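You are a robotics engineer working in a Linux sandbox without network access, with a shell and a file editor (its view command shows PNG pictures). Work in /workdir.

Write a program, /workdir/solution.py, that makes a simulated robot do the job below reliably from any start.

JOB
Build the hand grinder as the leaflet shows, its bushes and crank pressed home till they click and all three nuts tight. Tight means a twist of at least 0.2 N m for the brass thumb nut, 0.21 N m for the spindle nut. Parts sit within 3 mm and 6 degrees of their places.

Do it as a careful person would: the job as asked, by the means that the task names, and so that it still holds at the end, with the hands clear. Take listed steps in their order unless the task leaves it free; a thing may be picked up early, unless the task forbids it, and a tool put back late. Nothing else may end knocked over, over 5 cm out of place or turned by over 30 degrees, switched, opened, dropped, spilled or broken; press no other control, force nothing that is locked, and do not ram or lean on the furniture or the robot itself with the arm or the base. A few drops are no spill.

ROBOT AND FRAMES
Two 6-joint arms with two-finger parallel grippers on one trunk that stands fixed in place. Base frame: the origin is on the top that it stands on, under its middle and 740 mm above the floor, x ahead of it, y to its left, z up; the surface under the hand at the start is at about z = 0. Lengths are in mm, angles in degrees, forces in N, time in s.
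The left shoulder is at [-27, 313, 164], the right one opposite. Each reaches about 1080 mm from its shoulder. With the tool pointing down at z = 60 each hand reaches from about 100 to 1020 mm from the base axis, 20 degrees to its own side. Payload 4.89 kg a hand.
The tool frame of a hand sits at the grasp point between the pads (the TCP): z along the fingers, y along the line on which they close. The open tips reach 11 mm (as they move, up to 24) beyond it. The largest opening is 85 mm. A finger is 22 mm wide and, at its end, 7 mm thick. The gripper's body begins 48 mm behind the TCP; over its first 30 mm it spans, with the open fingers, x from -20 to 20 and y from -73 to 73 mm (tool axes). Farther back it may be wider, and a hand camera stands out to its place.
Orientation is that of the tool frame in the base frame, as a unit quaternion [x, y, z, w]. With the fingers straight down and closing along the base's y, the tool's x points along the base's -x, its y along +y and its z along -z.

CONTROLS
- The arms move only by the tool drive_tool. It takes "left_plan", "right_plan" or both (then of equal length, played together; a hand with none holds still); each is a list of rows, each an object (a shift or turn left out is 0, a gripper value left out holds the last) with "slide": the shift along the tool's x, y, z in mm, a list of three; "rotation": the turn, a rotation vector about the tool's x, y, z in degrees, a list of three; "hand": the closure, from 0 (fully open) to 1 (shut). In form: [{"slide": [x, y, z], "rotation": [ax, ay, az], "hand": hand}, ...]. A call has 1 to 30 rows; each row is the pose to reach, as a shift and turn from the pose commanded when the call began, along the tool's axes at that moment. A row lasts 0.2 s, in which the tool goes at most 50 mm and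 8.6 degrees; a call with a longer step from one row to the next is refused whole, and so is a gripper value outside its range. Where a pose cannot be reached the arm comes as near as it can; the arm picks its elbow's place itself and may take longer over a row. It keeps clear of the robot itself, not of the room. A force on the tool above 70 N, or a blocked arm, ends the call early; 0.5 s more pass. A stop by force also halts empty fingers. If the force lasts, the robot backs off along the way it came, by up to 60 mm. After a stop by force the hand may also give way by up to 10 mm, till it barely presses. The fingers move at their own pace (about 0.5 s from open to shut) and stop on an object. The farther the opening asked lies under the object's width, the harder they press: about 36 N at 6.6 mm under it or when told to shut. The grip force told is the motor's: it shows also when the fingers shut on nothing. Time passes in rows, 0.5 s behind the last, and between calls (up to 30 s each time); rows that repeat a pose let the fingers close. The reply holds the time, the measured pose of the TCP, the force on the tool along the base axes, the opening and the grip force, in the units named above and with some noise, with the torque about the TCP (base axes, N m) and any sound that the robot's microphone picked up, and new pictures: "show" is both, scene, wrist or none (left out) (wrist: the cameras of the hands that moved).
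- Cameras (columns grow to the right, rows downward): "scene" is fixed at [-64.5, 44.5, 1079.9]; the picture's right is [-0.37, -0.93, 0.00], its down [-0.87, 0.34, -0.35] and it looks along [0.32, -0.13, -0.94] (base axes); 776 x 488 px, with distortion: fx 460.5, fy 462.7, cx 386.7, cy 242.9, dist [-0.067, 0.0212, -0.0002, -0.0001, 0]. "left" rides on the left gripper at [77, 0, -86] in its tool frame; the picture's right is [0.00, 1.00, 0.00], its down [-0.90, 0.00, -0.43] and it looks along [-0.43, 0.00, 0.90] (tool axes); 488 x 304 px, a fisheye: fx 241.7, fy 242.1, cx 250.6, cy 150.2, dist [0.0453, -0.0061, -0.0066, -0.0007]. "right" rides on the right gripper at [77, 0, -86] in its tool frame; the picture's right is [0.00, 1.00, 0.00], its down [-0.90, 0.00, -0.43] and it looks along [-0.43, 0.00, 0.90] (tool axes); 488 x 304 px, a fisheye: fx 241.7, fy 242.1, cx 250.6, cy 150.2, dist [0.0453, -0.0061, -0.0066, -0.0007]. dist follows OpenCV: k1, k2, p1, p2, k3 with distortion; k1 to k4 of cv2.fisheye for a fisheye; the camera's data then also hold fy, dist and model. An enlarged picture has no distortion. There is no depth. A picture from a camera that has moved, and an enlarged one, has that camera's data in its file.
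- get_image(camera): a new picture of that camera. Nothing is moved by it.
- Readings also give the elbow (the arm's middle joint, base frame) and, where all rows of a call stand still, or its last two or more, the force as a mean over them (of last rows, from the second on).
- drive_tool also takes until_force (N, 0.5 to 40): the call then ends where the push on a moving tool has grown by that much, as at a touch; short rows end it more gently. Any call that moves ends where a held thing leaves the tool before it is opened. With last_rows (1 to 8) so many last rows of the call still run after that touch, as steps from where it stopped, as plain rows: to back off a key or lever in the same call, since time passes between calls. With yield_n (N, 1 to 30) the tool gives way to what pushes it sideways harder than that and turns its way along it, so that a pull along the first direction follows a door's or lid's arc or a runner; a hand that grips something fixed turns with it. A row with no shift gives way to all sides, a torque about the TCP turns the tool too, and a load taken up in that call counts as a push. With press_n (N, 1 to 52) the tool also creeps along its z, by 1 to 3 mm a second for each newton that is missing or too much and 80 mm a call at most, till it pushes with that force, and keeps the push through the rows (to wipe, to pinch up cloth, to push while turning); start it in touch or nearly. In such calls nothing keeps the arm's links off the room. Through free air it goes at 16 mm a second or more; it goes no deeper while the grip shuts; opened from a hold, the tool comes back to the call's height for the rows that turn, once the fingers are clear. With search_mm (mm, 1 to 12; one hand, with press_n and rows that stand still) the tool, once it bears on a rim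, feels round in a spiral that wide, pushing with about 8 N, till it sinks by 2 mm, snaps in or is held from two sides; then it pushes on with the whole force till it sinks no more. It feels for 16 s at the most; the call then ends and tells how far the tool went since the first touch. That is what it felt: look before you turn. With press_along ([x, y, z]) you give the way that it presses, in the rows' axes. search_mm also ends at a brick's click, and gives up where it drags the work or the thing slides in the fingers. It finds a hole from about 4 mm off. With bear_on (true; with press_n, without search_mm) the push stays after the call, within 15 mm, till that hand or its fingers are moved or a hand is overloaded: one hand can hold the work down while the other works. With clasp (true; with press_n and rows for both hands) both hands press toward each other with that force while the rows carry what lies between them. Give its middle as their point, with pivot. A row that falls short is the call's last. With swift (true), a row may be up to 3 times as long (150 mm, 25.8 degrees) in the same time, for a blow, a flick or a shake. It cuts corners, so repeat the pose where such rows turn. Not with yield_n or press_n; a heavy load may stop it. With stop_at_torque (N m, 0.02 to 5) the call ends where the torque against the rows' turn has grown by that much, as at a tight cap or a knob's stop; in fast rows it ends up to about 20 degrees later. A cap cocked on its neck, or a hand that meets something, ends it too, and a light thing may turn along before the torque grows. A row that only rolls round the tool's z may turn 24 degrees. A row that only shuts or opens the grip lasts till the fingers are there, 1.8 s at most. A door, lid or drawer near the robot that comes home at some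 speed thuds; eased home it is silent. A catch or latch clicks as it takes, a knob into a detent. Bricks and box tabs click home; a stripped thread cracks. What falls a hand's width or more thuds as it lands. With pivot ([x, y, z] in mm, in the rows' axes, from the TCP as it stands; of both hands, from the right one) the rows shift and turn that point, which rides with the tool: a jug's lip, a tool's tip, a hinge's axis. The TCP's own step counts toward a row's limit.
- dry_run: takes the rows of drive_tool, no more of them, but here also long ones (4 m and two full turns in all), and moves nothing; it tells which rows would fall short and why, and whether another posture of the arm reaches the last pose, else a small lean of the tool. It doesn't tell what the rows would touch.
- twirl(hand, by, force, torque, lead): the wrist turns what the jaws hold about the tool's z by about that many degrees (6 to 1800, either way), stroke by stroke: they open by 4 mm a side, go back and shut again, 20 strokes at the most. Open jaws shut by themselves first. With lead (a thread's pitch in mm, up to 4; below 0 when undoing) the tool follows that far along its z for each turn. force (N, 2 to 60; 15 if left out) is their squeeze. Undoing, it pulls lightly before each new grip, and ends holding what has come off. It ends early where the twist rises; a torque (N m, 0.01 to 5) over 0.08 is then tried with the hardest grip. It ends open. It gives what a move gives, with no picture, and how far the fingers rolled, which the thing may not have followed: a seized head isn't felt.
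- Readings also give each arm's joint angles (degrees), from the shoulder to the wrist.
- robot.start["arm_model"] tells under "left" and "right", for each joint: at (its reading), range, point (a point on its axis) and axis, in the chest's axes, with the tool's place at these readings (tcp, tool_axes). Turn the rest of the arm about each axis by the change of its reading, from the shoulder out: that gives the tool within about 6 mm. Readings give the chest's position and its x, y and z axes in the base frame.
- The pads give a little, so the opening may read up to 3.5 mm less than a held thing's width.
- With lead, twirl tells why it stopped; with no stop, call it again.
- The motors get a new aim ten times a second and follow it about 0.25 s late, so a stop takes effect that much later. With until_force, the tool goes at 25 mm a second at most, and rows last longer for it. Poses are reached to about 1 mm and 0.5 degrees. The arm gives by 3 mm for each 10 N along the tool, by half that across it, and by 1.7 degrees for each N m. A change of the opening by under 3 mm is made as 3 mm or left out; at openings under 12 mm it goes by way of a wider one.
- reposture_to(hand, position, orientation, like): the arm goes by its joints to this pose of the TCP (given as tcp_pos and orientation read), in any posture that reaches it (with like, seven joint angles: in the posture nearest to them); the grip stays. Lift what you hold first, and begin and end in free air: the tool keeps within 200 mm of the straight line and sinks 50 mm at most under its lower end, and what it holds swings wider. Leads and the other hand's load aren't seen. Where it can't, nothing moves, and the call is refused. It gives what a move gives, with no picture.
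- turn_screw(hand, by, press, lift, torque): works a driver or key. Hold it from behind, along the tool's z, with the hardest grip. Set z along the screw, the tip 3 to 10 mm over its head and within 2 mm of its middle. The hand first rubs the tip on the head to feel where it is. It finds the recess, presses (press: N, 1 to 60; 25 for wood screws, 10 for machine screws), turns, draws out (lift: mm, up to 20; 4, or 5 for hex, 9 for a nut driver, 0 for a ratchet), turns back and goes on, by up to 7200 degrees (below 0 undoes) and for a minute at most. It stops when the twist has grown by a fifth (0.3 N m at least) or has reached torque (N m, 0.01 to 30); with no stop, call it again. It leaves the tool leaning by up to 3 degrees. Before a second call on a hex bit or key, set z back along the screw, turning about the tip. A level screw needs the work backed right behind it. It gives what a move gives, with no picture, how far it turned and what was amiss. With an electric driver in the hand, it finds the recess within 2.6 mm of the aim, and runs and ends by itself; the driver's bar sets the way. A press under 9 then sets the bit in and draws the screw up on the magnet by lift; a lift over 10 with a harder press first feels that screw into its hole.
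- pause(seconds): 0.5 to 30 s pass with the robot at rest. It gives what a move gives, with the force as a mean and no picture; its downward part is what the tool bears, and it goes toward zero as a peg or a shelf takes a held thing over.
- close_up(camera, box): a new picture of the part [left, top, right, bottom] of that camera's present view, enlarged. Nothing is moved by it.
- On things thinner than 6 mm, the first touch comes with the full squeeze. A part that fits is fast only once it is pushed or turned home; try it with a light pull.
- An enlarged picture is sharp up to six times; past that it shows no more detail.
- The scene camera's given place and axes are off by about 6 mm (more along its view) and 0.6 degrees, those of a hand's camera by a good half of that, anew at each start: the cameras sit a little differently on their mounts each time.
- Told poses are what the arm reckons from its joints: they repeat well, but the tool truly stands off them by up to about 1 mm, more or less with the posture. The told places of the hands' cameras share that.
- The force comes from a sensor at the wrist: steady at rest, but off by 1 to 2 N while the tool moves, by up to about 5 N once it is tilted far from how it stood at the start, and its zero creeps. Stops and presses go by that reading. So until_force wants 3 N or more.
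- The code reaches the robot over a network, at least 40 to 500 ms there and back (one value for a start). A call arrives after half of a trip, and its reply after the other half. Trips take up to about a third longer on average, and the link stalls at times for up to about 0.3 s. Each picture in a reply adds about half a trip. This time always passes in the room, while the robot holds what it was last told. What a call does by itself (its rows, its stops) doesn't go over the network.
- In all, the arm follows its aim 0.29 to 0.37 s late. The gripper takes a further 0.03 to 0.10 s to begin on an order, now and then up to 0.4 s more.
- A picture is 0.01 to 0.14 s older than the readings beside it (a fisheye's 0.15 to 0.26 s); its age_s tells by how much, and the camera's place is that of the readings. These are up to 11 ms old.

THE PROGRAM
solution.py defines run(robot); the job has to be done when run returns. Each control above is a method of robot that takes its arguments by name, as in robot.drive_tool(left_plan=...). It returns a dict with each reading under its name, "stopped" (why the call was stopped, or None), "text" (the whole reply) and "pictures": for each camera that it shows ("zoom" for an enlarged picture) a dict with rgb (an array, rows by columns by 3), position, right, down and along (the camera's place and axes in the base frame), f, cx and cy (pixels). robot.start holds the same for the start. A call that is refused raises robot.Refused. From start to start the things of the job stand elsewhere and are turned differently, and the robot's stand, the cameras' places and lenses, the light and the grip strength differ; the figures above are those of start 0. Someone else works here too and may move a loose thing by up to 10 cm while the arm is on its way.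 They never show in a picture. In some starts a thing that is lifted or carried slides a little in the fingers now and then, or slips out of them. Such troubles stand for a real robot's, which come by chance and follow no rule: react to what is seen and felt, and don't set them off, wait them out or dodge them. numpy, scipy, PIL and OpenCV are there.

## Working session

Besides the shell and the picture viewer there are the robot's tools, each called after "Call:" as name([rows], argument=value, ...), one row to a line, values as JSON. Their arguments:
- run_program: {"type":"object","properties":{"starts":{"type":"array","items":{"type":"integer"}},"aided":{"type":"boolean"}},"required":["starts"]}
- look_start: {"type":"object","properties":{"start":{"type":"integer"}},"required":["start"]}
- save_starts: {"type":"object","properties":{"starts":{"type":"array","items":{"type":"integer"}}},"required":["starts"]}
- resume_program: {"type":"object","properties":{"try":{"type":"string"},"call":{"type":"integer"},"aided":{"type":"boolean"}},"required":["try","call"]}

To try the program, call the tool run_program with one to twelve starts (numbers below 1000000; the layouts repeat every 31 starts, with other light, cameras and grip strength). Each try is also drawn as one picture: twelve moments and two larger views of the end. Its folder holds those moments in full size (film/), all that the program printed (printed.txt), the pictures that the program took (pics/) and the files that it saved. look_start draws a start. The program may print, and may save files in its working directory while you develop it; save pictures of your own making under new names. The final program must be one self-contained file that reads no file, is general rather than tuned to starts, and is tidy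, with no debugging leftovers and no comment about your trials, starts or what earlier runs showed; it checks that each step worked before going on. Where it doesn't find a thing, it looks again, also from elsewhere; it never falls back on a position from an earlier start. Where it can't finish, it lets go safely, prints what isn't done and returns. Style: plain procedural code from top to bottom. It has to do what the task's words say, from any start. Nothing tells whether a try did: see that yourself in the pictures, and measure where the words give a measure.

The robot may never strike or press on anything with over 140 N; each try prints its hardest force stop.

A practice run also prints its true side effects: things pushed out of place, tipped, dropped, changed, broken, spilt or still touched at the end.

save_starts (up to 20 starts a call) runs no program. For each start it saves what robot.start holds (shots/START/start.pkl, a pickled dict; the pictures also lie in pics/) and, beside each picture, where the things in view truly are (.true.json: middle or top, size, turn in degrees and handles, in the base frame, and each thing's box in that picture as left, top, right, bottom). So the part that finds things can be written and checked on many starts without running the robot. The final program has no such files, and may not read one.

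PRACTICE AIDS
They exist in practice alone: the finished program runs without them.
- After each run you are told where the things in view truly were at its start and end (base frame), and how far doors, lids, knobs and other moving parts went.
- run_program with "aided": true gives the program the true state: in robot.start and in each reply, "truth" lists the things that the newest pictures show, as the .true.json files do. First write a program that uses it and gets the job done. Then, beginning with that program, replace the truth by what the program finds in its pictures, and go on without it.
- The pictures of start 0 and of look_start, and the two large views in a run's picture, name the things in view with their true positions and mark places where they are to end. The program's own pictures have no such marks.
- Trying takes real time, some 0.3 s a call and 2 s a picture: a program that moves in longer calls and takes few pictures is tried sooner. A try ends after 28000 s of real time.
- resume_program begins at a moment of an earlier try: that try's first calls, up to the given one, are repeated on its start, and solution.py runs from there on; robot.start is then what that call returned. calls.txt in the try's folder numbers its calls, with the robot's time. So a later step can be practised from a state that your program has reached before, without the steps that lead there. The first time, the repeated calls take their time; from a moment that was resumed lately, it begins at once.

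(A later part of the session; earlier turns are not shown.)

```bash
cd /workdir; wc -l src/*.py dev/*.py; cat solution.py; ls runs | tail -8
```

```text
   196 src/10_shapes.py
   100 src/20_arm.py
   149 src/30_fit.py
   321 src/40_move.py
    82 src/50_measure.py
   270 src/52_find.py
    90 src/54_room.py
   234 src/56_watch.py
   153 src/60_grasp.py
   352 src/70_steps.py
    28 src/90_run.py
    34 dev/aid.py
    56 dev/ba.py
    20 dev/ba2.py
    37 dev/cls.py
    38 dev/cstat.py
    45 dev/dims.py
    48 dev/dims_bed.py
   110 dev/drv.py
    41 dev/ex.py
   107 dev/exp1.py
    37 dev/fd.py
    34 dev/lg.py
    31 dev/lib.py
    14 dev/m7.py
    11 dev/mont.py
    29 dev/pic.py
    84 dev/sand.py
     5 dev/sj.py
    31 dev/surv.py
    20 dev/wall.py
  2807 total
import sys; sys.path.insert(0,'/workdir/dev')
import drv, sand
def run(robot):
    drv.run(robot, sand.harder)
033_start12
034_start12
034_start3
034_start4
034_start8
035_start12
036_start12
037_start12
```

```bash
cd /workdir; cat src/10_shapes.py src/20_arm.py
```

```text
"""Builds the hand grinder of the leaflet with two arms and their hand cameras.

Lengths are in mm, angles in degrees, poses are 4 x 4 matrices in the base frame.
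"""
import re
from functools import lru_cache
from itertools import islice, product

import cv2
import numpy as np
from scipy.ndimage import maximum_filter1d
from scipy.optimize import least_squares
from scipy.signal import find_peaks
from scipy.spatial.distance import cdist
from scipy.spatial.transform import Rotation

# ------------------------------------------------------------------ poses


def frame(position=(0, 0, 0), turn=(0, 0, 0)):
    """The pose with this position and rotation vector."""
    pose = np.eye(4)
    pose[:3, :3] = Rotation.from_rotvec(np.array(turn, float), degrees=True).as_matrix()
    pose[:3, 3] = position
    return pose


def apply(pose, points):
    return np.asarray(points) @ pose[:3, :3].T + pose[:3, 3]


def inverse(pose):
    back = np.eye(4)
    back[:3, :3] = pose[:3, :3].T
    back[:3, 3] = -pose[:3, 3] @ pose[:3, :3]
    return back


def turn_of(pose):
    return Rotation.from_matrix(pose[:3, :3]).as_rotvec(degrees=True)


def size(vector):
    return float(np.linalg.norm(vector))


def wrap(angle, period=360.0):
    return (angle + period / 2) % period - period / 2


def heading(vector):
    return float(np.degrees(np.arctan2(vector[1], vector[0])))


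def raised(pose, height):
    return frame((0, 0, height)) @ pose


# ------------------------------------------------------------------ shapes
# A shape is a list of upright prisms; those of colour "bore" are holes.


def bar(half_x, half_y, low, high, colour, x=0.0, y=0.0, corner=0.0, teeth=0, phase=0.0):
    return {"at": np.array([x, y]), "half": np.array([half_x, half_y]), "corner": corner,
            "low": low, "high": high, "colour": colour, "teeth": teeth, "phase": phase}


def rod(radius, low, high, colour, x=0.0, y=0.0):
    return bar(radius, radius, low, high, colour, x, y, radius)


def wheel(teeth, low, high, colour, phase=0.0):
    """A gear wheel of module 2, whose pitch radius equals its number of teeth."""
    return bar(teeth, teeth, low, high, colour, 0.0, 0.0, teeth, teeth, phase)


SHAPES = {
    "bed": [bar(109.8, 50.8, 0, 14, "green", y=-9, corner=12), bar(35.3, 9.1, 13.9, 14, "pale", -40, -47),
            bar(11, 8.5, 14, 61.5, "green", 46, -44), bar(7.4, 5, 14, 60.7, "bore", 46, -44)]
    + [rod(13.9, 14, 29, "green", x) for x in (-46, 0, 46)]
    + [rod(8.1, 14, 28.5, "bore", x) for x in (-46, 0, 46)]
    + [rod(4, 14, 95.5, "grey", x) for x in (-92, 92)],
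    "bush": [rod(7.6, 0, 14.4, "orange"), rod(11.3, 14.4, 22, "orange"), rod(5.25, 0, 21.3, "bore")],
    "pinion": [rod(4.9, 0, 17, "grey"), wheel(14, 17, 29.5, "grey"), rod(9.9, 29.5, 49.6, "grey"),
               rod(7, 49.6, 62, "grey"), rod(3.9, 62, 110, "grey"), rod(3.2, 110, 111, "grey")],
    "double gear": [rod(4.9, 0, 17, "grey"), wheel(32, 17, 28, "grey"), wheel(14, 28, 42, "grey"),
                    rod(9.9, 42, 49.6, "grey"), rod(7, 49.6, 66.5, "grey"), rod(5.4, 66.5, 68, "grey")],
    "drive gear": [rod(4.9, 0, 17, "grey"), rod(9.9, 17, 31, "grey"), wheel(32, 31, 41, "yellow"),
                   rod(9.9, 41, 49.6, "grey"), rod(7, 49.6, 77, "grey"), rod(5, 77, 91, "grey"),
                   rod(3.8, 91, 92, "grey")],
    "pillar": [rod(8.95, 0, 56, "dark"), rod(4.4, 0, 55.2, "bore")],
    "bridge": [bar(107, 16, 0, 9.8, "green")] + [rod(7.5, 0, 9.8, "bore", x) for x in (-46, 0, 46)]
    + [rod(4.6, 0, 9.8, "bore", x) for x in (-92, 92)],
    "flange": [rod(16.95, 0.5, 7.1, "pale"), rod(16, 0, 8, "pale"), rod(4.4, 0, 7.4, "bore")],
    "thumb nut": [rod(9, 0, 3.4, "yellow"), rod(13.2, 3.4, 14, "yellow"), rod(4.4, 0, 13.3, "bore")],
    "stone": [rod(28, 0.5, 15.6, "pink"), rod(19, 0, 16.1, "pale"), rod(4.4, 0, 15.3, "bore")],
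    "tool rest": [bar(6.9, 4.4, 0, 75.2, "dark"), bar(19.8, 11.8, 75.2, 83.8, "dark")],
    "crank": [rod(11, 0, 20.8, "red"), bar(18, 6.8, 14.7, 20.5, "red", 27.7), rod(7, 20.5, 56, "wood", 40),
              rod(9, 32, 50, "wood", 40)],
    "spindle nut": [rod(10, 0, 3.4, "dark"), rod(15.2, 3.4, 15, "dark"), rod(4.4, 0, 14.3, "bore")],
}
TOOTH = np.array([(-2.3, 1.85), (-1.2, 1.58), (-0.1, 1.35), (0.8, 0.9)])  # radial place, half width
TOOTH_TIP, TOOTH_ROOT = 1.7, -2.9


def solids(shape):
    return [prism for prism in shape if prism["colour"] != "bore"]


def flat_distance(prism, xy):
    """Signed distance of points from a prism's cross-section."""
    q = np.abs(xy - prism["at"]) - prism["half"] + prism["corner"]
    outside = np.hypot(np.maximum(q[..., 0], 0), np.maximum(q[..., 1], 0))
    return outside + np.minimum(np.maximum(q[..., 0], q[..., 1]), 0) - prism["corner"]


def distance(shape, points):
    """Signed distance of points (in the shape's frame) from the shape."""
    nearest = np.full(len(points), np.inf)
    for prism in solids(shape):
        across = flat_distance(prism, points[:, :2]) - (TOOTH_TIP if prism["teeth"] else 0)
        along = np.maximum(prism["low"] - points[:, 2], points[:, 2] - prism["high"])
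        outside = np.hypot(np.maximum(across, 0), np.maximum(along, 0))
        nearest = np.minimum(nearest, outside + np.minimum(np.maximum(across, along), 0))
    return nearest


def outline(prism, step):
    """Points round a prism's cross-section, about a step apart, and their tangents."""
    points, tangents = [np.zeros((0, 2))], [np.zeros((0, 2))]
    core = prism["half"] - prism["corner"]
    if prism["corner"]:
        count = 4 * int(np.clip(prism["corner"] * 1.57 / step, 3, 20))
        angle = (np.arange(count) + 0.5) * 2 * np.pi / count
        out = np.c_[np.cos(angle), np.sin(angle)]
        points.append(np.sign(out) * core + prism["corner"] * out)
        tangents.append(np.c_[-out[:, 1], out[:, 0]])
    for k in (0, 1):
        if core[k] > 0:
            count = int(np.clip(2 * core[k] / step, 2, 40))
            for side in (-1, 1):
                line = np.full((count, 2), side * prism["half"][1 - k], float)
                line[:, k] = ((np.arange(count) + 0.5) / count * 2 - 1) * core[k]
                points.append(line)
                tangents.append(np.tile(np.eye(2)[k], (count, 1)))
    return np.vstack(points) + prism["at"], np.vstack(tangents)


def tooth_outline(prism):
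    """Points on the flanks, tips and roots of a wheel's teeth, and their tangents."""
    teeth = prism["teeth"]
    flank = teeth + TOOTH[:, 0] + 1j * TOOTH[:, 1]
    slope = np.gradient(flank) / np.abs(np.gradient(flank))
    gap = np.exp(1j * np.pi / teeth)
    points = np.r_[flank[:3], flank[:3].conj(), teeth + TOOTH_TIP, (teeth + TOOTH_ROOT) * gap]
    tangents = np.r_[slope[:3], slope[:3].conj(), 1j, 1j * gap]
    turns = np.exp(1j * (np.radians(prism["phase"]) + np.arange(teeth) * 2 * np.pi / teeth))[:, None]
    points, tangents = (turns * points).ravel(), (turns * tangents).ravel()
    return np.c_[points.real, points.imag] + prism["at"], np.c_[tangents.real, tangents.imag]


def at_height(xy, z):
    return np.c_[xy, np.full(len(xy), float(z))]


def skin(shape, step):
    """Points all over a shape's surface."""
    points = []
    for prism in solids(shape):
        ring = outline(prism, step)[0]
        for z in np.linspace(prism["low"], prism["high"], 2 + int((prism["high"] - prism["low"]) / step)):
            points.append(at_height(ring, z))
        for share in np.arange(0.1, 0.9, step / prism["half"].min()):
            inner = prism["at"] + (ring[::2] - prism["at"]) * share
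            points += [at_height(inner, prism["low"]), at_height(inner, prism["high"])]
    return np.vstack(points)


def hidden(shape, points, eye):
    """Which points (in the shape's frame) the shape hides from the eye."""
    rays = eye - points
    rays[np.abs(rays) < 1e-9] = 1e-9
    covered = np.zeros(len(points), bool)
    for prism in solids(shape):
        a = (np.r_[prism["at"] - prism["half"], prism["low"] + 0.1] - points) / rays
        b = (np.r_[prism["at"] + prism["half"], prism["high"] - 0.1] - points) / rays
        enter = np.maximum(np.minimum(a, b).max(1), 0)
        leave = np.minimum(np.maximum(a, b).min(1), 1)
        near = np.flatnonzero((leave > enter) & ~covered)
        if len(near):
            steps = enter[near, None] + (leave - enter)[near, None] * np.linspace(0, 1, 7)
            inside = flat_distance(prism, points[near, None, :2] + steps[..., None] * rays[near, None, :2])
            covered[near] = inside.min(1) < -0.2
    return covered


# ------------------------------------------------------------------ the hand and the arm

CAMERA_MOUNT = np.array([[0, -0.9026, -0.4305, 77], [1, 0, 0, 0], [0, -0.4305, 0.9026, -86], [0, 0, 0, 1.0]])
WRIST_SHAPE = [rod(38.5, -200, -98, "grey"), bar(13, 18, -124, -82, "grey", -43),
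               bar(19, 15, -118, -83, "grey", 81), bar(15, 8, -128, -104, "grey", 52)]


def tip_reach(gap):
    """How far the finger tips stand beyond the tool point at this opening."""
    return np.sqrt(57.5 ** 2 - (gap / 2 - 5.7) ** 2) - 33.0


def hand_shape(gap):
    """The palm, fingers and links of a hand, in the tool frame."""
    tip, inner = tip_reach(gap), gap / 2
    shape = [bar(19, 20, -62, -48, "grey"), bar(19, 42, -100, -62, "grey")]
    for side in (-1, 1):
        shape += [bar(11, 3.5, tip - 37.5, tip, "grey", y=side * (inner + 3.5)),
                  bar(8, 3, tip - 40, tip - 6, "grey", y=side * (inner + 9.5)),
                  bar(14, 9.5, tip - 44, tip - 37.5, "grey", y=side * (inner + 10.5))]
        for k in range(5):
            inside = inner + 1 + (6 - inner) * k / 4.5
            outside = inner + 33 + (38 - inner) * min(k / 3.5, 1) * (inner < 38)
            low, high = np.array([k + 1, k]) / 5 * (-50 - tip) + tip - 44
            shape.append(bar(15.5 if k == 0 else 19.5, (outside - inside) / 2, low, high, "grey",
                             y=side * (outside + inside) / 2))
    return shape


SIDE = {"left": 1, "right": -1}
OTHER = {"left": "right", "right": "left"}
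UP = np.array([0.0, 0.0, 1.0])
SHOULDER, UPPER_ARM, FOREARM, WRIST_ASIDE, WRIST_AHEAD, TOOL_LENGTH = 164.0, 425.0, 392.0, 134.0, 100.0, 242.0


def foot(hand):
    return np.array([60.0, 420.0 * SIDE[hand], 0.0])


def pointing_down(position, yaw, pitch=0.0):
    """A tool pose whose camera looks toward yaw; a pitch of 25.5 makes it look straight down."""
    return frame(position, (0, 0, yaw)) @ frame(turn=(0, 180 + pitch, 0))


def arm_axes(hand, swing):
    c, s = np.cos(np.radians(swing)), np.sin(np.radians(swing))
    return np.array([c, s, 0.0]), SIDE[hand] * np.array([s, -c, 0.0])


def posture(hand, tool):
    """The arm's swing, its wrist's reach and height, and the wrist's nod, lean and roll."""
    along = tool[:3, 2]
    wrist = tool[:3, 3] - TOOL_LENGTH * along - foot(hand)
    reach = np.sqrt(max(wrist[0] ** 2 + wrist[1] ** 2 - WRIST_ASIDE ** 2, 1.0))
    swing = wrap(heading(wrist) + SIDE[hand] * heading((reach, WRIST_ASIDE)))
    ahead, aside = arm_axes(hand, swing)
    nod = np.arctan2(-along @ ahead, -along[2])
    back = np.sin(nod) * UP - np.cos(nod) * ahead
    roll = heading((tool[:3, 0] @ back, -SIDE[hand] * np.cross(back, tool[:3, 0]) @ along))
    return np.array([swing, reach, wrist[2], np.degrees(nod), np.degrees(np.arcsin(along @ aside)), roll])


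def tool_of(hand, stance):
    """The tool pose of a posture."""
    ahead, aside = arm_axes(hand, stance[0])
    nod, lean, roll = np.radians(stance[3:])
    back = np.sin(nod) * UP - np.cos(nod) * ahead
    along = -np.cos(lean) * (np.sin(nod) * ahead + np.cos(nod) * UP) + np.sin(lean) * aside
    across = np.cos(roll) * back - SIDE[hand] * np.sin(roll) * np.cross(along, back)
    tool = np.eye(4)
    tool[:3, :3] = np.c_[across, np.cross(along, across), along]
    tool[:3, 3] = foot(hand) + stance[1] * ahead + WRIST_ASIDE * aside + stance[2] * UP + TOOL_LENGTH * along
    return tool


def joints(stance):
    """The angles of shoulder, elbow and first wrist joint in a posture, and the arm's stretch."""
    nod = np.radians(stance[3])
    out, up = stance[1] - WRIST_AHEAD * np.cos(nod), stance[2] - SHOULDER + WRIST_AHEAD * np.sin(nod)
    bend = np.arccos(np.clip((out ** 2 + up ** 2 - UPPER_ARM ** 2 - FOREARM ** 2) / (2 * UPPER_ARM * FOREARM), -1, 1))
    lift = np.arctan2(out, up) - np.arctan2(FOREARM * np.sin(bend), UPPER_ARM + FOREARM * np.cos(bend))
    return np.degrees(lift), np.degrees(bend), np.degrees(lift + bend - nod), np.hypot(out, up)


def links(hand, stance):
    """The arm as a chain of balls: rows of x, y, z, radius."""
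    ahead, aside = arm_axes(hand, stance[0])
    lift, bend = np.radians(joints(stance)[:2])
    shoulder = foot(hand) + SHOULDER * UP
    elbow = shoulder + UPPER_ARM * (np.sin(lift) * ahead + np.cos(lift) * UP)
    fore = elbow + FOREARM * (np.sin(lift + bend) * ahead + np.cos(lift + bend) * UP)
    tool = tool_of(hand, stance)
    wrist = tool[:3, 3] - TOOL_LENGTH * tool[:3, 2]
    pieces = [(foot(hand), shoulder, 62, 4), (shoulder, shoulder + 165 * aside, 60, 6),
              (shoulder + 138 * aside, elbow + 138 * aside, 56, 9), (elbow + 165 * aside, elbow, 60, 4),
              (elbow, fore, 44, 10), (fore - 20 * aside, fore + WRIST_ASIDE * aside, 42, 5),
              (fore + WRIST_ASIDE * aside, wrist, 42, 3), (wrist - 25 * tool[:3, 2], wrist + 60 * tool[:3, 2], 42, 3)]
    return np.vstack([np.c_[np.linspace(a, b, count), np.full(count, radius)] for a, b, radius, count in pieces])
```

```bash
cd /workdir; cat src/70_steps.py src/90_run.py
```

```text
# ------------------------------------------------------------------ the steps of the leaflet
# A seat tells how deep a part goes in, how much of that is left to press or screw, how far the part
# is turned to and fro to ease it in, and the turns that it may have on the bed.

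SEATS = {
    "bush": (14, 13, 0, ANY), "pinion": (17, 0, 6, ANY), "double gear": (17, 0, 8, ANY), "drive gear": (17, 0, 8, ANY),
    "pillar": (83, 0, 6, ANY), "bridge": (61, 0, 0.3, (0, 180)), "thumb nut": (17, 7.5, 0, ANY),
    "flange": (49, 0, 6, ANY), "stone": (41, 0, 6, ANY), "tool rest": (47, 0, 1, (0, 180)),
    "crank": (15, 13, 0, (180,)), "spindle nut": (17, 7.5, 0, ANY),
}
STEPS = [
    ("bush", (46, 0, 15)), ("bush", (0, 0, 15)), ("bush", (-46, 0, 15)), ("pinion", (46, 0, 20.2)),
    ("double gear", (0, 0, 20.2)), ("pillar", (92, 0, 14.4)), ("pillar", (-92, 0, 14.4)),
    ("drive gear", (-46, 0, 20.2)), ("bridge", (0, 0, 70.6)), ("thumb nut", (92, 0, 80.8)),
    ("thumb nut", (-92, 0, 80.8)), ("flange", (46, 0, 83)), ("stone", (46, 0, 91)), ("flange", (46, 0, 107.3)),
    ("spindle nut", (46, 0, 115.3)), ("tool rest", (46, -44, 14.6)), ("crank", (-46, 0, 98)),
]
TO_DO = []
TIGHT = 0.4  # N m
TWIRL_ROOM = [rod(33, 30, 70, "grey"), rod(60, 70, 84, "grey"), rod(78, 84, 170, "grey"), rod(104, 136, 195, "grey")]


def take(robot, part, plan):
    """Grips a part as planned, if it is still there; tells whether the hand holds it."""
    hand, width = plan["hand"], plan["width"]
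    arm, part["pose"] = ARMS[hand], plan["pose"]
    make_way(robot, hand, [part["pose"][:3, 3], plan["seats"][0][:3, 3]])
    if not is_calibrated(hand):
        calibrate(robot, hand, part)
    set_gap(robot, hand, width + 12)
    if not travel(robot, hand, backed(part["pose"] @ plan["grip"], plan["back"])):
        return False
    middle, radius = bulk(part)
    give = (1.5, 1.5, 0.1, 0.01, 0.01, 0.01 if part["name"] in ROUND else 1.5)
    if measure([look(robot, hand, middle, radius + 10)], part, 3, give) < 0.45:
        part["pose"] = plan["pose"]
        return False
    goal = part["pose"] @ plan["grip"]
    go_straight(robot, hand, backed(goal, plan["back"] - 12))
    if not go_straight(robot, hand, goal, 5, until_force=8) or apart(arm["tool"], goal)[0] < 1.5:
        set_gap(robot, hand, 0, 4)
        if -5 < arm["gap"] - width < 2.5:
            arm["load"] = part, inverse(arm["tool"]) @ part["pose"]
            return True
    let_go(robot, hand, width + 12, plan["back"])
    return False


def let_go(robot, hand, gap, back):
    arm = ARMS[hand]
    arm["load"] = None
    set_gap(robot, hand, gap)
    go_straight(robot, hand, backed(arm["aim"], back), 15)


def refit_load(robot, hand):
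    """Sees how the part sits in the fingers, in which it may have slid; tells whether that is clear."""
    arm = ARMS[hand]
    part, axes = arm["load"][0], arm["tool"][:3, :3]
    middle, radius = bulk(part)
    view, shape, others, fits = look(robot, hand, middle, radius + 15), part["shape"], neighbours(part), []
    for reach, turn in ((0, 0), (24, 0), (24, -10), (24, 10), (24, -22), (24, 22), (24, -36), (24, 36)):
        pose = arm["tool"] @ frame((0, 0, 15), (0, turn, 0)) @ frame((0, 0, -15)) @ arm["load"][1]
        give = (3, 0.6, 3, 0.3, 8, 1) if reach else (1, 0.6, 0.4, 0.3, 1, 1)
        part["pose"] = slide_to_edges(view, shape, pose, axes.T[[0, 2]], reach, others) if reach else pose
        for _ in range(2):
            read_teeth([view], part, others)
            part["pose"] = fit([view], shape, part["pose"], np.array(give), axes, others)
        fits.append((support(view, shape, part["pose"], others) - 0.025 * bool(reach), part["pose"]))
        if len(fits) > 1 and max(agreed for agreed, _ in fits) > 0.75:
            break
    agreed, part["pose"] = max(fits, key=lambda fitted: fitted[0])
    read_teeth([view], part, others)
    arm["load"] = part, inverse(arm["tool"]) @ part["pose"]
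    return agreed > 0.35


def locate_bed(robot, hand, spot):
    """Measures the bed anew from where the hand is, and looks for it where it has gone; gives the view."""
    bed = named("bed")[0]
    view, before = look(robot, hand, spot, 110), bed["pose"]
    for reach in (0, 14):
        bed["pose"] = raised(before, -before[2, 3])
        if measure([view], bed, reach, (2, 2, 0.3, 0.01, 0.01, 1.5)) > 0.45:
            return view
    bed["pose"] = before
    return None


def seek_bed(robot):
    """Finds the bed again after it has been moved."""
    bed = named("bed")[0]
    views = watch(robot, bench_points(bed["pose"][:3, 3], 200, 40), 380, least=3)
    found = find_bed(views)
    if not found:
        raise Trouble("the bed isn't found")
    bed["pose"] = found["pose"]
    measure(views, bed, 6, (4, 4, 0.1, 0.01, 0.01, 4))


def bring(robot, hand, seats, back, rise):
    """Carries the load to above one of the seats; gives that seat's number, or None."""
    arm = ARMS[hand]
    tools = [seat @ inverse(arm["load"][1]) for seat in seats]
    for _, k in islice(ranked(hand, tools, arm["gap"] + 8, standing(), back, rise), 5):
        if travel(robot, hand, raised(tools[k], rise)):
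            return k
    return None


def sink(robot, hand, goal, force):
    """Lowers the load toward the goal till it bears on something; gives how much of the way is left."""
    arm = ARMS[hand]
    go_straight(robot, hand, raised(goal, min(arm["aim"][2, 3] - goal[2, 3], 12)), 4.5, until_force=force) \
        or go_straight(robot, hand, raised(goal, -2.5), 3, until_force=force)
    return arm["tool"][2, 3] - goal[2, 3]


def set_down(robot, hand, back, places):
    """Puts the load down on the first of these places that can be reached, and lets go of it."""
    arm = ARMS[hand]

    def feasible(place):
        return raised(place, max(4 - lowest(place @ inverse(arm["load"][1]), arm["gap"]), 0))

    k = bring(robot, hand, [feasible(place) for place in places], back, 30)
    if k is None:
        return False
    refit_load(robot, hand)
    goal = feasible(places[k]) @ inverse(arm["load"][1])
    go_straight(robot, hand, raised(goal, 12), 15)
    sink(robot, hand, goal, 4)
    let_go(robot, hand, arm["gap"] + 12, back)
    return True


def insert(robot, hand, place, back):
    """Lowers the load into its place on the bed and eases it in; gives the seat, or None if it isn't in."""
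    arm, bed = ARMS[hand], named("bed")[0]
    part = arm["load"][0]
    depth, rest, wiggle, turns = SEATS[part["name"]]
    depth = min(depth, 131 - place[2])
    seats = [frame(place, (0, 0, turn)) for turn in turns]
    for attempt in range(4):
        k = bring(robot, hand, [bed["pose"] @ seat for seat in seats], back, depth + 12)
        if k is None or not refit_load(robot, hand):
            return None
        if not locate_bed(robot, hand, apply(bed["pose"], place)):
            seek_bed(robot)
            continue
        goal = bed["pose"] @ seats[k] @ inverse(arm["load"][1])
        if arm_room(hand, goal) < 0 or hand_points(goal, arm["gap"])[:, 2].min() < 1:
            continue
        go_straight(robot, hand, raised(goal, max(depth + 4, arm["aim"][2, 3] - goal[2, 3] - 8)), 15)
        left = sink(robot, hand, goal, 4 if "nut" in part["name"] else 8)
        if attempt and left > depth - 1:
            drive(robot, hand, [{}] * 3, press_n=8, search_mm=4, press_along=(-arm["aim"][2, :3]).tolist())
            goal[:2, 3] = arm["aim"][:2, 3]
            left = sink(robot, hand, goal, 4)
        for push in (4, 6, 8, 10):
            if left < rest + 1.2 or left > depth - 1:
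                break
            axis = apply(bed["pose"], place)
            poses = [frame(axis, (0, 0, wiggle * share * push / 4)) @ frame(-axis) @ arm["aim"]
                     for share in (0.35, 0.7, 0.35, 0, -0.35, -0.7, -0.35, 0, 0, 0)]
            drive(robot, hand, rows_to(hand, poses), press_n=push, press_along=(-arm["aim"][2, :3]).tolist())
            left = arm["tool"][2, 3] - goal[2, 3]
        if left < min(rest + 2, depth - 1):
            return seats[k]
        go_straight(robot, hand, raised(goal, depth + 12), 8)
    return None


def height_over(robot, hand, part, seat):
    """How far above its seat a part stands, as the hand's camera sees it; infinite if it isn't there."""
    bed, before = named("bed")[0], part["pose"]
    view = locate_bed(robot, hand, apply(bed["pose"] @ seat, top_of(part["name"]) / 2 * UP))
    if view:
        place, fits = bed["pose"] @ seat, []
        for rise in (1, 8, 15):
            part["pose"] = slide_to_edges(view, part["shape"], raised(place, rise), [UP, 0 * UP], 4, neighbours(part))
            give = (0.3, 0.3, 2, 0.5, 0.5, 0.01 if part["name"] in ROUND else 3)
            fits.append((measure([view], part, 0, give), part["pose"]))
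        agreed, part["pose"] = max(fits, key=lambda fitted: fitted[0])
        if agreed > 0.45:
            return part["pose"][2, 3] - place[2, 3]
    part["pose"] = before
    return np.inf


def sits(robot, hand, part, seat, limit):
    """Whether a part stands no higher than this above its seat; in doubt it is looked at from other sides."""
    for turn in (70, 140, None):
        if height_over(robot, hand, part, seat) < limit:
            return True
        spot = apply(named("bed")[0]["pose"] @ seat, top_of(part["name"]) / 2 * UP)
        yaw = heading(-ARMS[hand]["aim"][:2, 0])
        if turn is None or not go_to_one(robot, hand, [
                viewpoint(spot, far, yaw + side * more, slant, 14)
                for slant, far, more, side in product((40, 25), (200, 260), (turn, 105), (1, -1))]):
            return False


def stand_over(robot, tools, gap, things, back, hands=tuple(SIDE)):
    """Brings a hand, opened so far, to behind the best of these poses; gives the hand and the pose."""
    spots = [tools[0][:3, 3]]
    options = [(cost + effort(hand, tools[k]) / 2, hand, tools[k]) for hand in hands if is_calibrated(hand)
               for cost, k in islice(ranked(hand, tools, gap, things, back, back, parking(OTHER[hand], spots)[0]), 8)]
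    for _, hand, tool in sorted(options, key=lambda option: option[0])[:8]:
        make_way(robot, hand, spots)
        set_gap(robot, hand, gap)
        if travel(robot, hand, backed(tool, back)):
            return hand, tool
    raise Trouble("no hand gets to its place")


def press_home(robot, part, seat):
    """Presses a bush or the crank into its seat with the shut fingers; tells whether it clicked home."""
    for force in (35, 45):
        place = named("bed")[0]["pose"] @ seat
        tools = [pointing_down(place[:3, 3] + (22 + tip_reach(0)) * UP, yaw) for yaw in ANY]
        hand, tool = stand_over(robot, tools, 0, standing(part), max(part["pose"][2, 3] - place[2, 3], 0) + 8)
        reply = drive(robot, hand, [{}] * 12, press_n=force)
        high = ARMS[hand]["tool"][2, 3] - tool[2, 3]
        go_straight(robot, hand, raised(tool, 40))
        if abs(high) < (2.5 if "heard" in reply["text"] else 0.9 if force > 40 else 0):
            return True
    return False


def stone_holds(hand, above):
    """Poses in which a hand can grip the stone from the side while the other works above it, the best first."""
    stone = named("bed")[0]["pose"] @ frame(dict(STEPS)["stone"])
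    things, holds = standing() + [new_thing("twirl", stone, TWIRL_ROOM)], []
    for yaw, pitch, floor in product(ANY, (-90, -76, -62, 90), (2, 7)):
        tool = stone @ frame(turn=(0, 0, yaw)) @ grip_pose(floor, 56, pitch, 7.5)
        free = min(arm_room(hand, backed(tool, 100), above), arm_room(hand, tool, raised(above, 100)))
        if free > 0:
            room = min(room_at(hand_points(backed(tool, far), 68), 0, things) for far in (0, 25, 50, 100))
            holds += [(150 / (room + 1) + 150 / (free + 8) + effort(hand, tool) / 8, tool)] * bool(room > 1.5)
    return [tool for _, tool in sorted(holds, key=lambda option: option[0])]


def hold_stone(robot, hand):
    """Grips the stone, so that the spindle can't turn along with its nut; tells whether the hand holds it."""
    arm = ARMS[hand]
    set_gap(robot, hand, 68)
    for tool in stone_holds(hand, ARMS[OTHER[hand]]["aim"])[:8]:
        if travel(robot, hand, backed(tool, 100)) and reachable(robot, hand, line(arm["aim"], tool, 10)):
            go_straight(robot, hand, backed(tool, 60))
            if not go_straight(robot, hand, tool, 5, until_force=8):
                set_gap(robot, hand, 0, 4)
                if abs(arm["gap"] - 55) < 4:
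                    return True
            let_go(robot, hand, 68, 100)
    return False


def twirl_down(robot, hand, lowest_tool):
    """Turns the nut between the fingers till it is tight or the hand is as low as it may go; tells which."""
    arm = ARMS[hand]
    for _ in range(5):
        told = take_readings(robot.twirl(hand=hand, by=1800, force=15, torque=TIGHT, lead=1.25))["text"]
        arm["aim"] = arm["tool"]
        if "stopped" in told or arm["tool"][2, 3] < lowest_tool:
            break
    slipped_at = re.search(r"at about ([\d.]+) N m", told)
    return "rose to the torque" in told or bool(slipped_at) and float(slipped_at[1]) > 0.7 * TIGHT


def tighten(robot, part, seat):
    """Screws a nut down; tells whether it is tight in its place."""
    width, bed = HOLDS[part["name"]][0]["width"], named("bed")[0]
    grip, on_spindle, hands = grip_pose(8, width, 0), part["name"] == "spindle nut", list(SIDE)
    for _ in range(4):
        place = raised(bed["pose"] @ seat, max(part["pose"][2, 3] - seat[2, 3], 0))
        tools = [place @ frame(turn=(0, 0, yaw)) @ grip for yaw in ANY]
        hand, tool = stand_over(robot, tools, width + 8, standing(part), 24, hands)
        if on_spindle and not hold_stone(robot, OTHER[hand]):
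            hands = [OTHER[hand]]
            continue
        if height_over(robot, hand, part, seat) < np.inf:
            tool = frame(part["pose"][:3, 3] - place[:3, 3]) @ tool
        go_straight(robot, hand, tool, 5, until_force=8)
        tight = twirl_down(robot, hand, (seat @ grip)[2, 3] - 2)
        let_go(robot, hand, max(width + 8, ARMS[hand]["gap"]), 40)
        if on_spindle:
            let_go(robot, OTHER[hand], 68, 100)
        if sits(robot, hand, part, seat, 2.5 if tight else 12) == tight:
            return tight
    return False


def build_in(part, seat):
    """Makes a part one with the bed."""
    bed = named("bed")[0]
    for prism in part["shape"]:
        ends = np.sort(apply(seat, [(*prism["at"], prism["low"]), (*prism["at"], prism["high"])])[:, 2])
        bed["shape"].append({**prism, "at": apply(seat, (*prism["at"], 0))[:2], "low": ends[0], "high": ends[1],
                             "phase": prism["phase"] + heading(seat[:2, 0])})
    bed.pop("ball", None)
    forget(part)


def recover(robot, hand):
    """Looks for the part that has slipped out of a hand."""
    arm = ARMS[hand]
    part, arm["load"] = arm["load"][0], None
    forget(part)
    go_straight(robot, hand, raised(arm["aim"], max(140 - lowest(arm["aim"], 0), 40)))
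    set_gap(robot, hand, 85)
    for radius in (130, 320, 900):
        if any(found["name"] == part["name"] for found in restock(robot, bulk(part)[0], radius)):
            return


def mount(robot, name, place):
    """Does one step: fetches a part, puts it in its place, makes it fast and checks it."""
    depth, rest, _, turns = SEATS[name]
    spoilt = []
    for _ in range(12):
        part, bed = fetch(robot, name), named("bed")[0]
        seats = [bed["pose"] @ frame(place, (0, 0, turn)) for turn in turns]
        plan = plan_move(part, seats, min(depth, 131 - place[2]) + 12, spoilt) or plan_relay(part, spoilt)
        if plan is None:
            raise Trouble(f"no grip is found on the {name}")
        hand, back = plan["hand"], plan["back"]
        spoilt.append((hand, plan["pose"] @ plan["grip"]))
        try:
            if not take(robot, part, plan):
                continue
            go_straight(robot, hand, raised(ARMS[hand]["aim"], 24), 8)
            seat = insert(robot, hand, place, back) if plan["seats"] is seats else None
            if seat is None:
                places = free_places(part, resting(name, 0, 0)) if plan["seats"] is seats else plan["seats"]
                if not set_down(robot, hand, back, places) and not set_down(robot, hand, back, [plan["pose"]]):
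                    raise Trouble(f"the {name} can't be put down")
                continue
        except Slipped:
            spoilt.pop()
            recover(robot, hand)
            continue
        let_go(robot, hand, plan["width"] + 7, back + 10)
        if not sits(robot, hand, part, seat, rest + 2.8):
            continue
        if rest and not (tighten if "nut" in name else press_home)(robot, part, seat):
            continue
        build_in(part, seat)
        return
    raise Trouble(f"the {name} doesn't go into its place")


def clear_hands(robot):
    """Puts down what a hand still holds and parks both arms."""
    for hand, arm in ARMS.items():
        try:
            if arm["load"]:
                part = arm["load"][0]
                if not set_down(robot, hand, 40, free_places(part, resting(part["name"], 0, 0))):
                    sink(robot, hand, raised(arm["aim"], -lowest(arm["aim"], arm["gap"], arm["load"])), 4)
                    let_go(robot, hand, arm["gap"] + 12, 40)
        except Slipped:
            arm["load"] = None
    for hand in SIDE:
        make_way(robot, hand, [bed["pose"][:3, 3] for bed in named("bed")] or [np.array([300.0, 0, 0])])


def run(robot):
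    wake(robot)
    TO_DO[:] = STEPS
    try:
        survey(robot)
        while TO_DO:
            mount(robot, *TO_DO[0])
            TO_DO.pop(0)
    except (Trouble, robot.Refused) as trouble:
        print(f"Stopped: {trouble}. Not done: {', '.join(name for name, _ in TO_DO)}.")
    clear_hands(robot)
```

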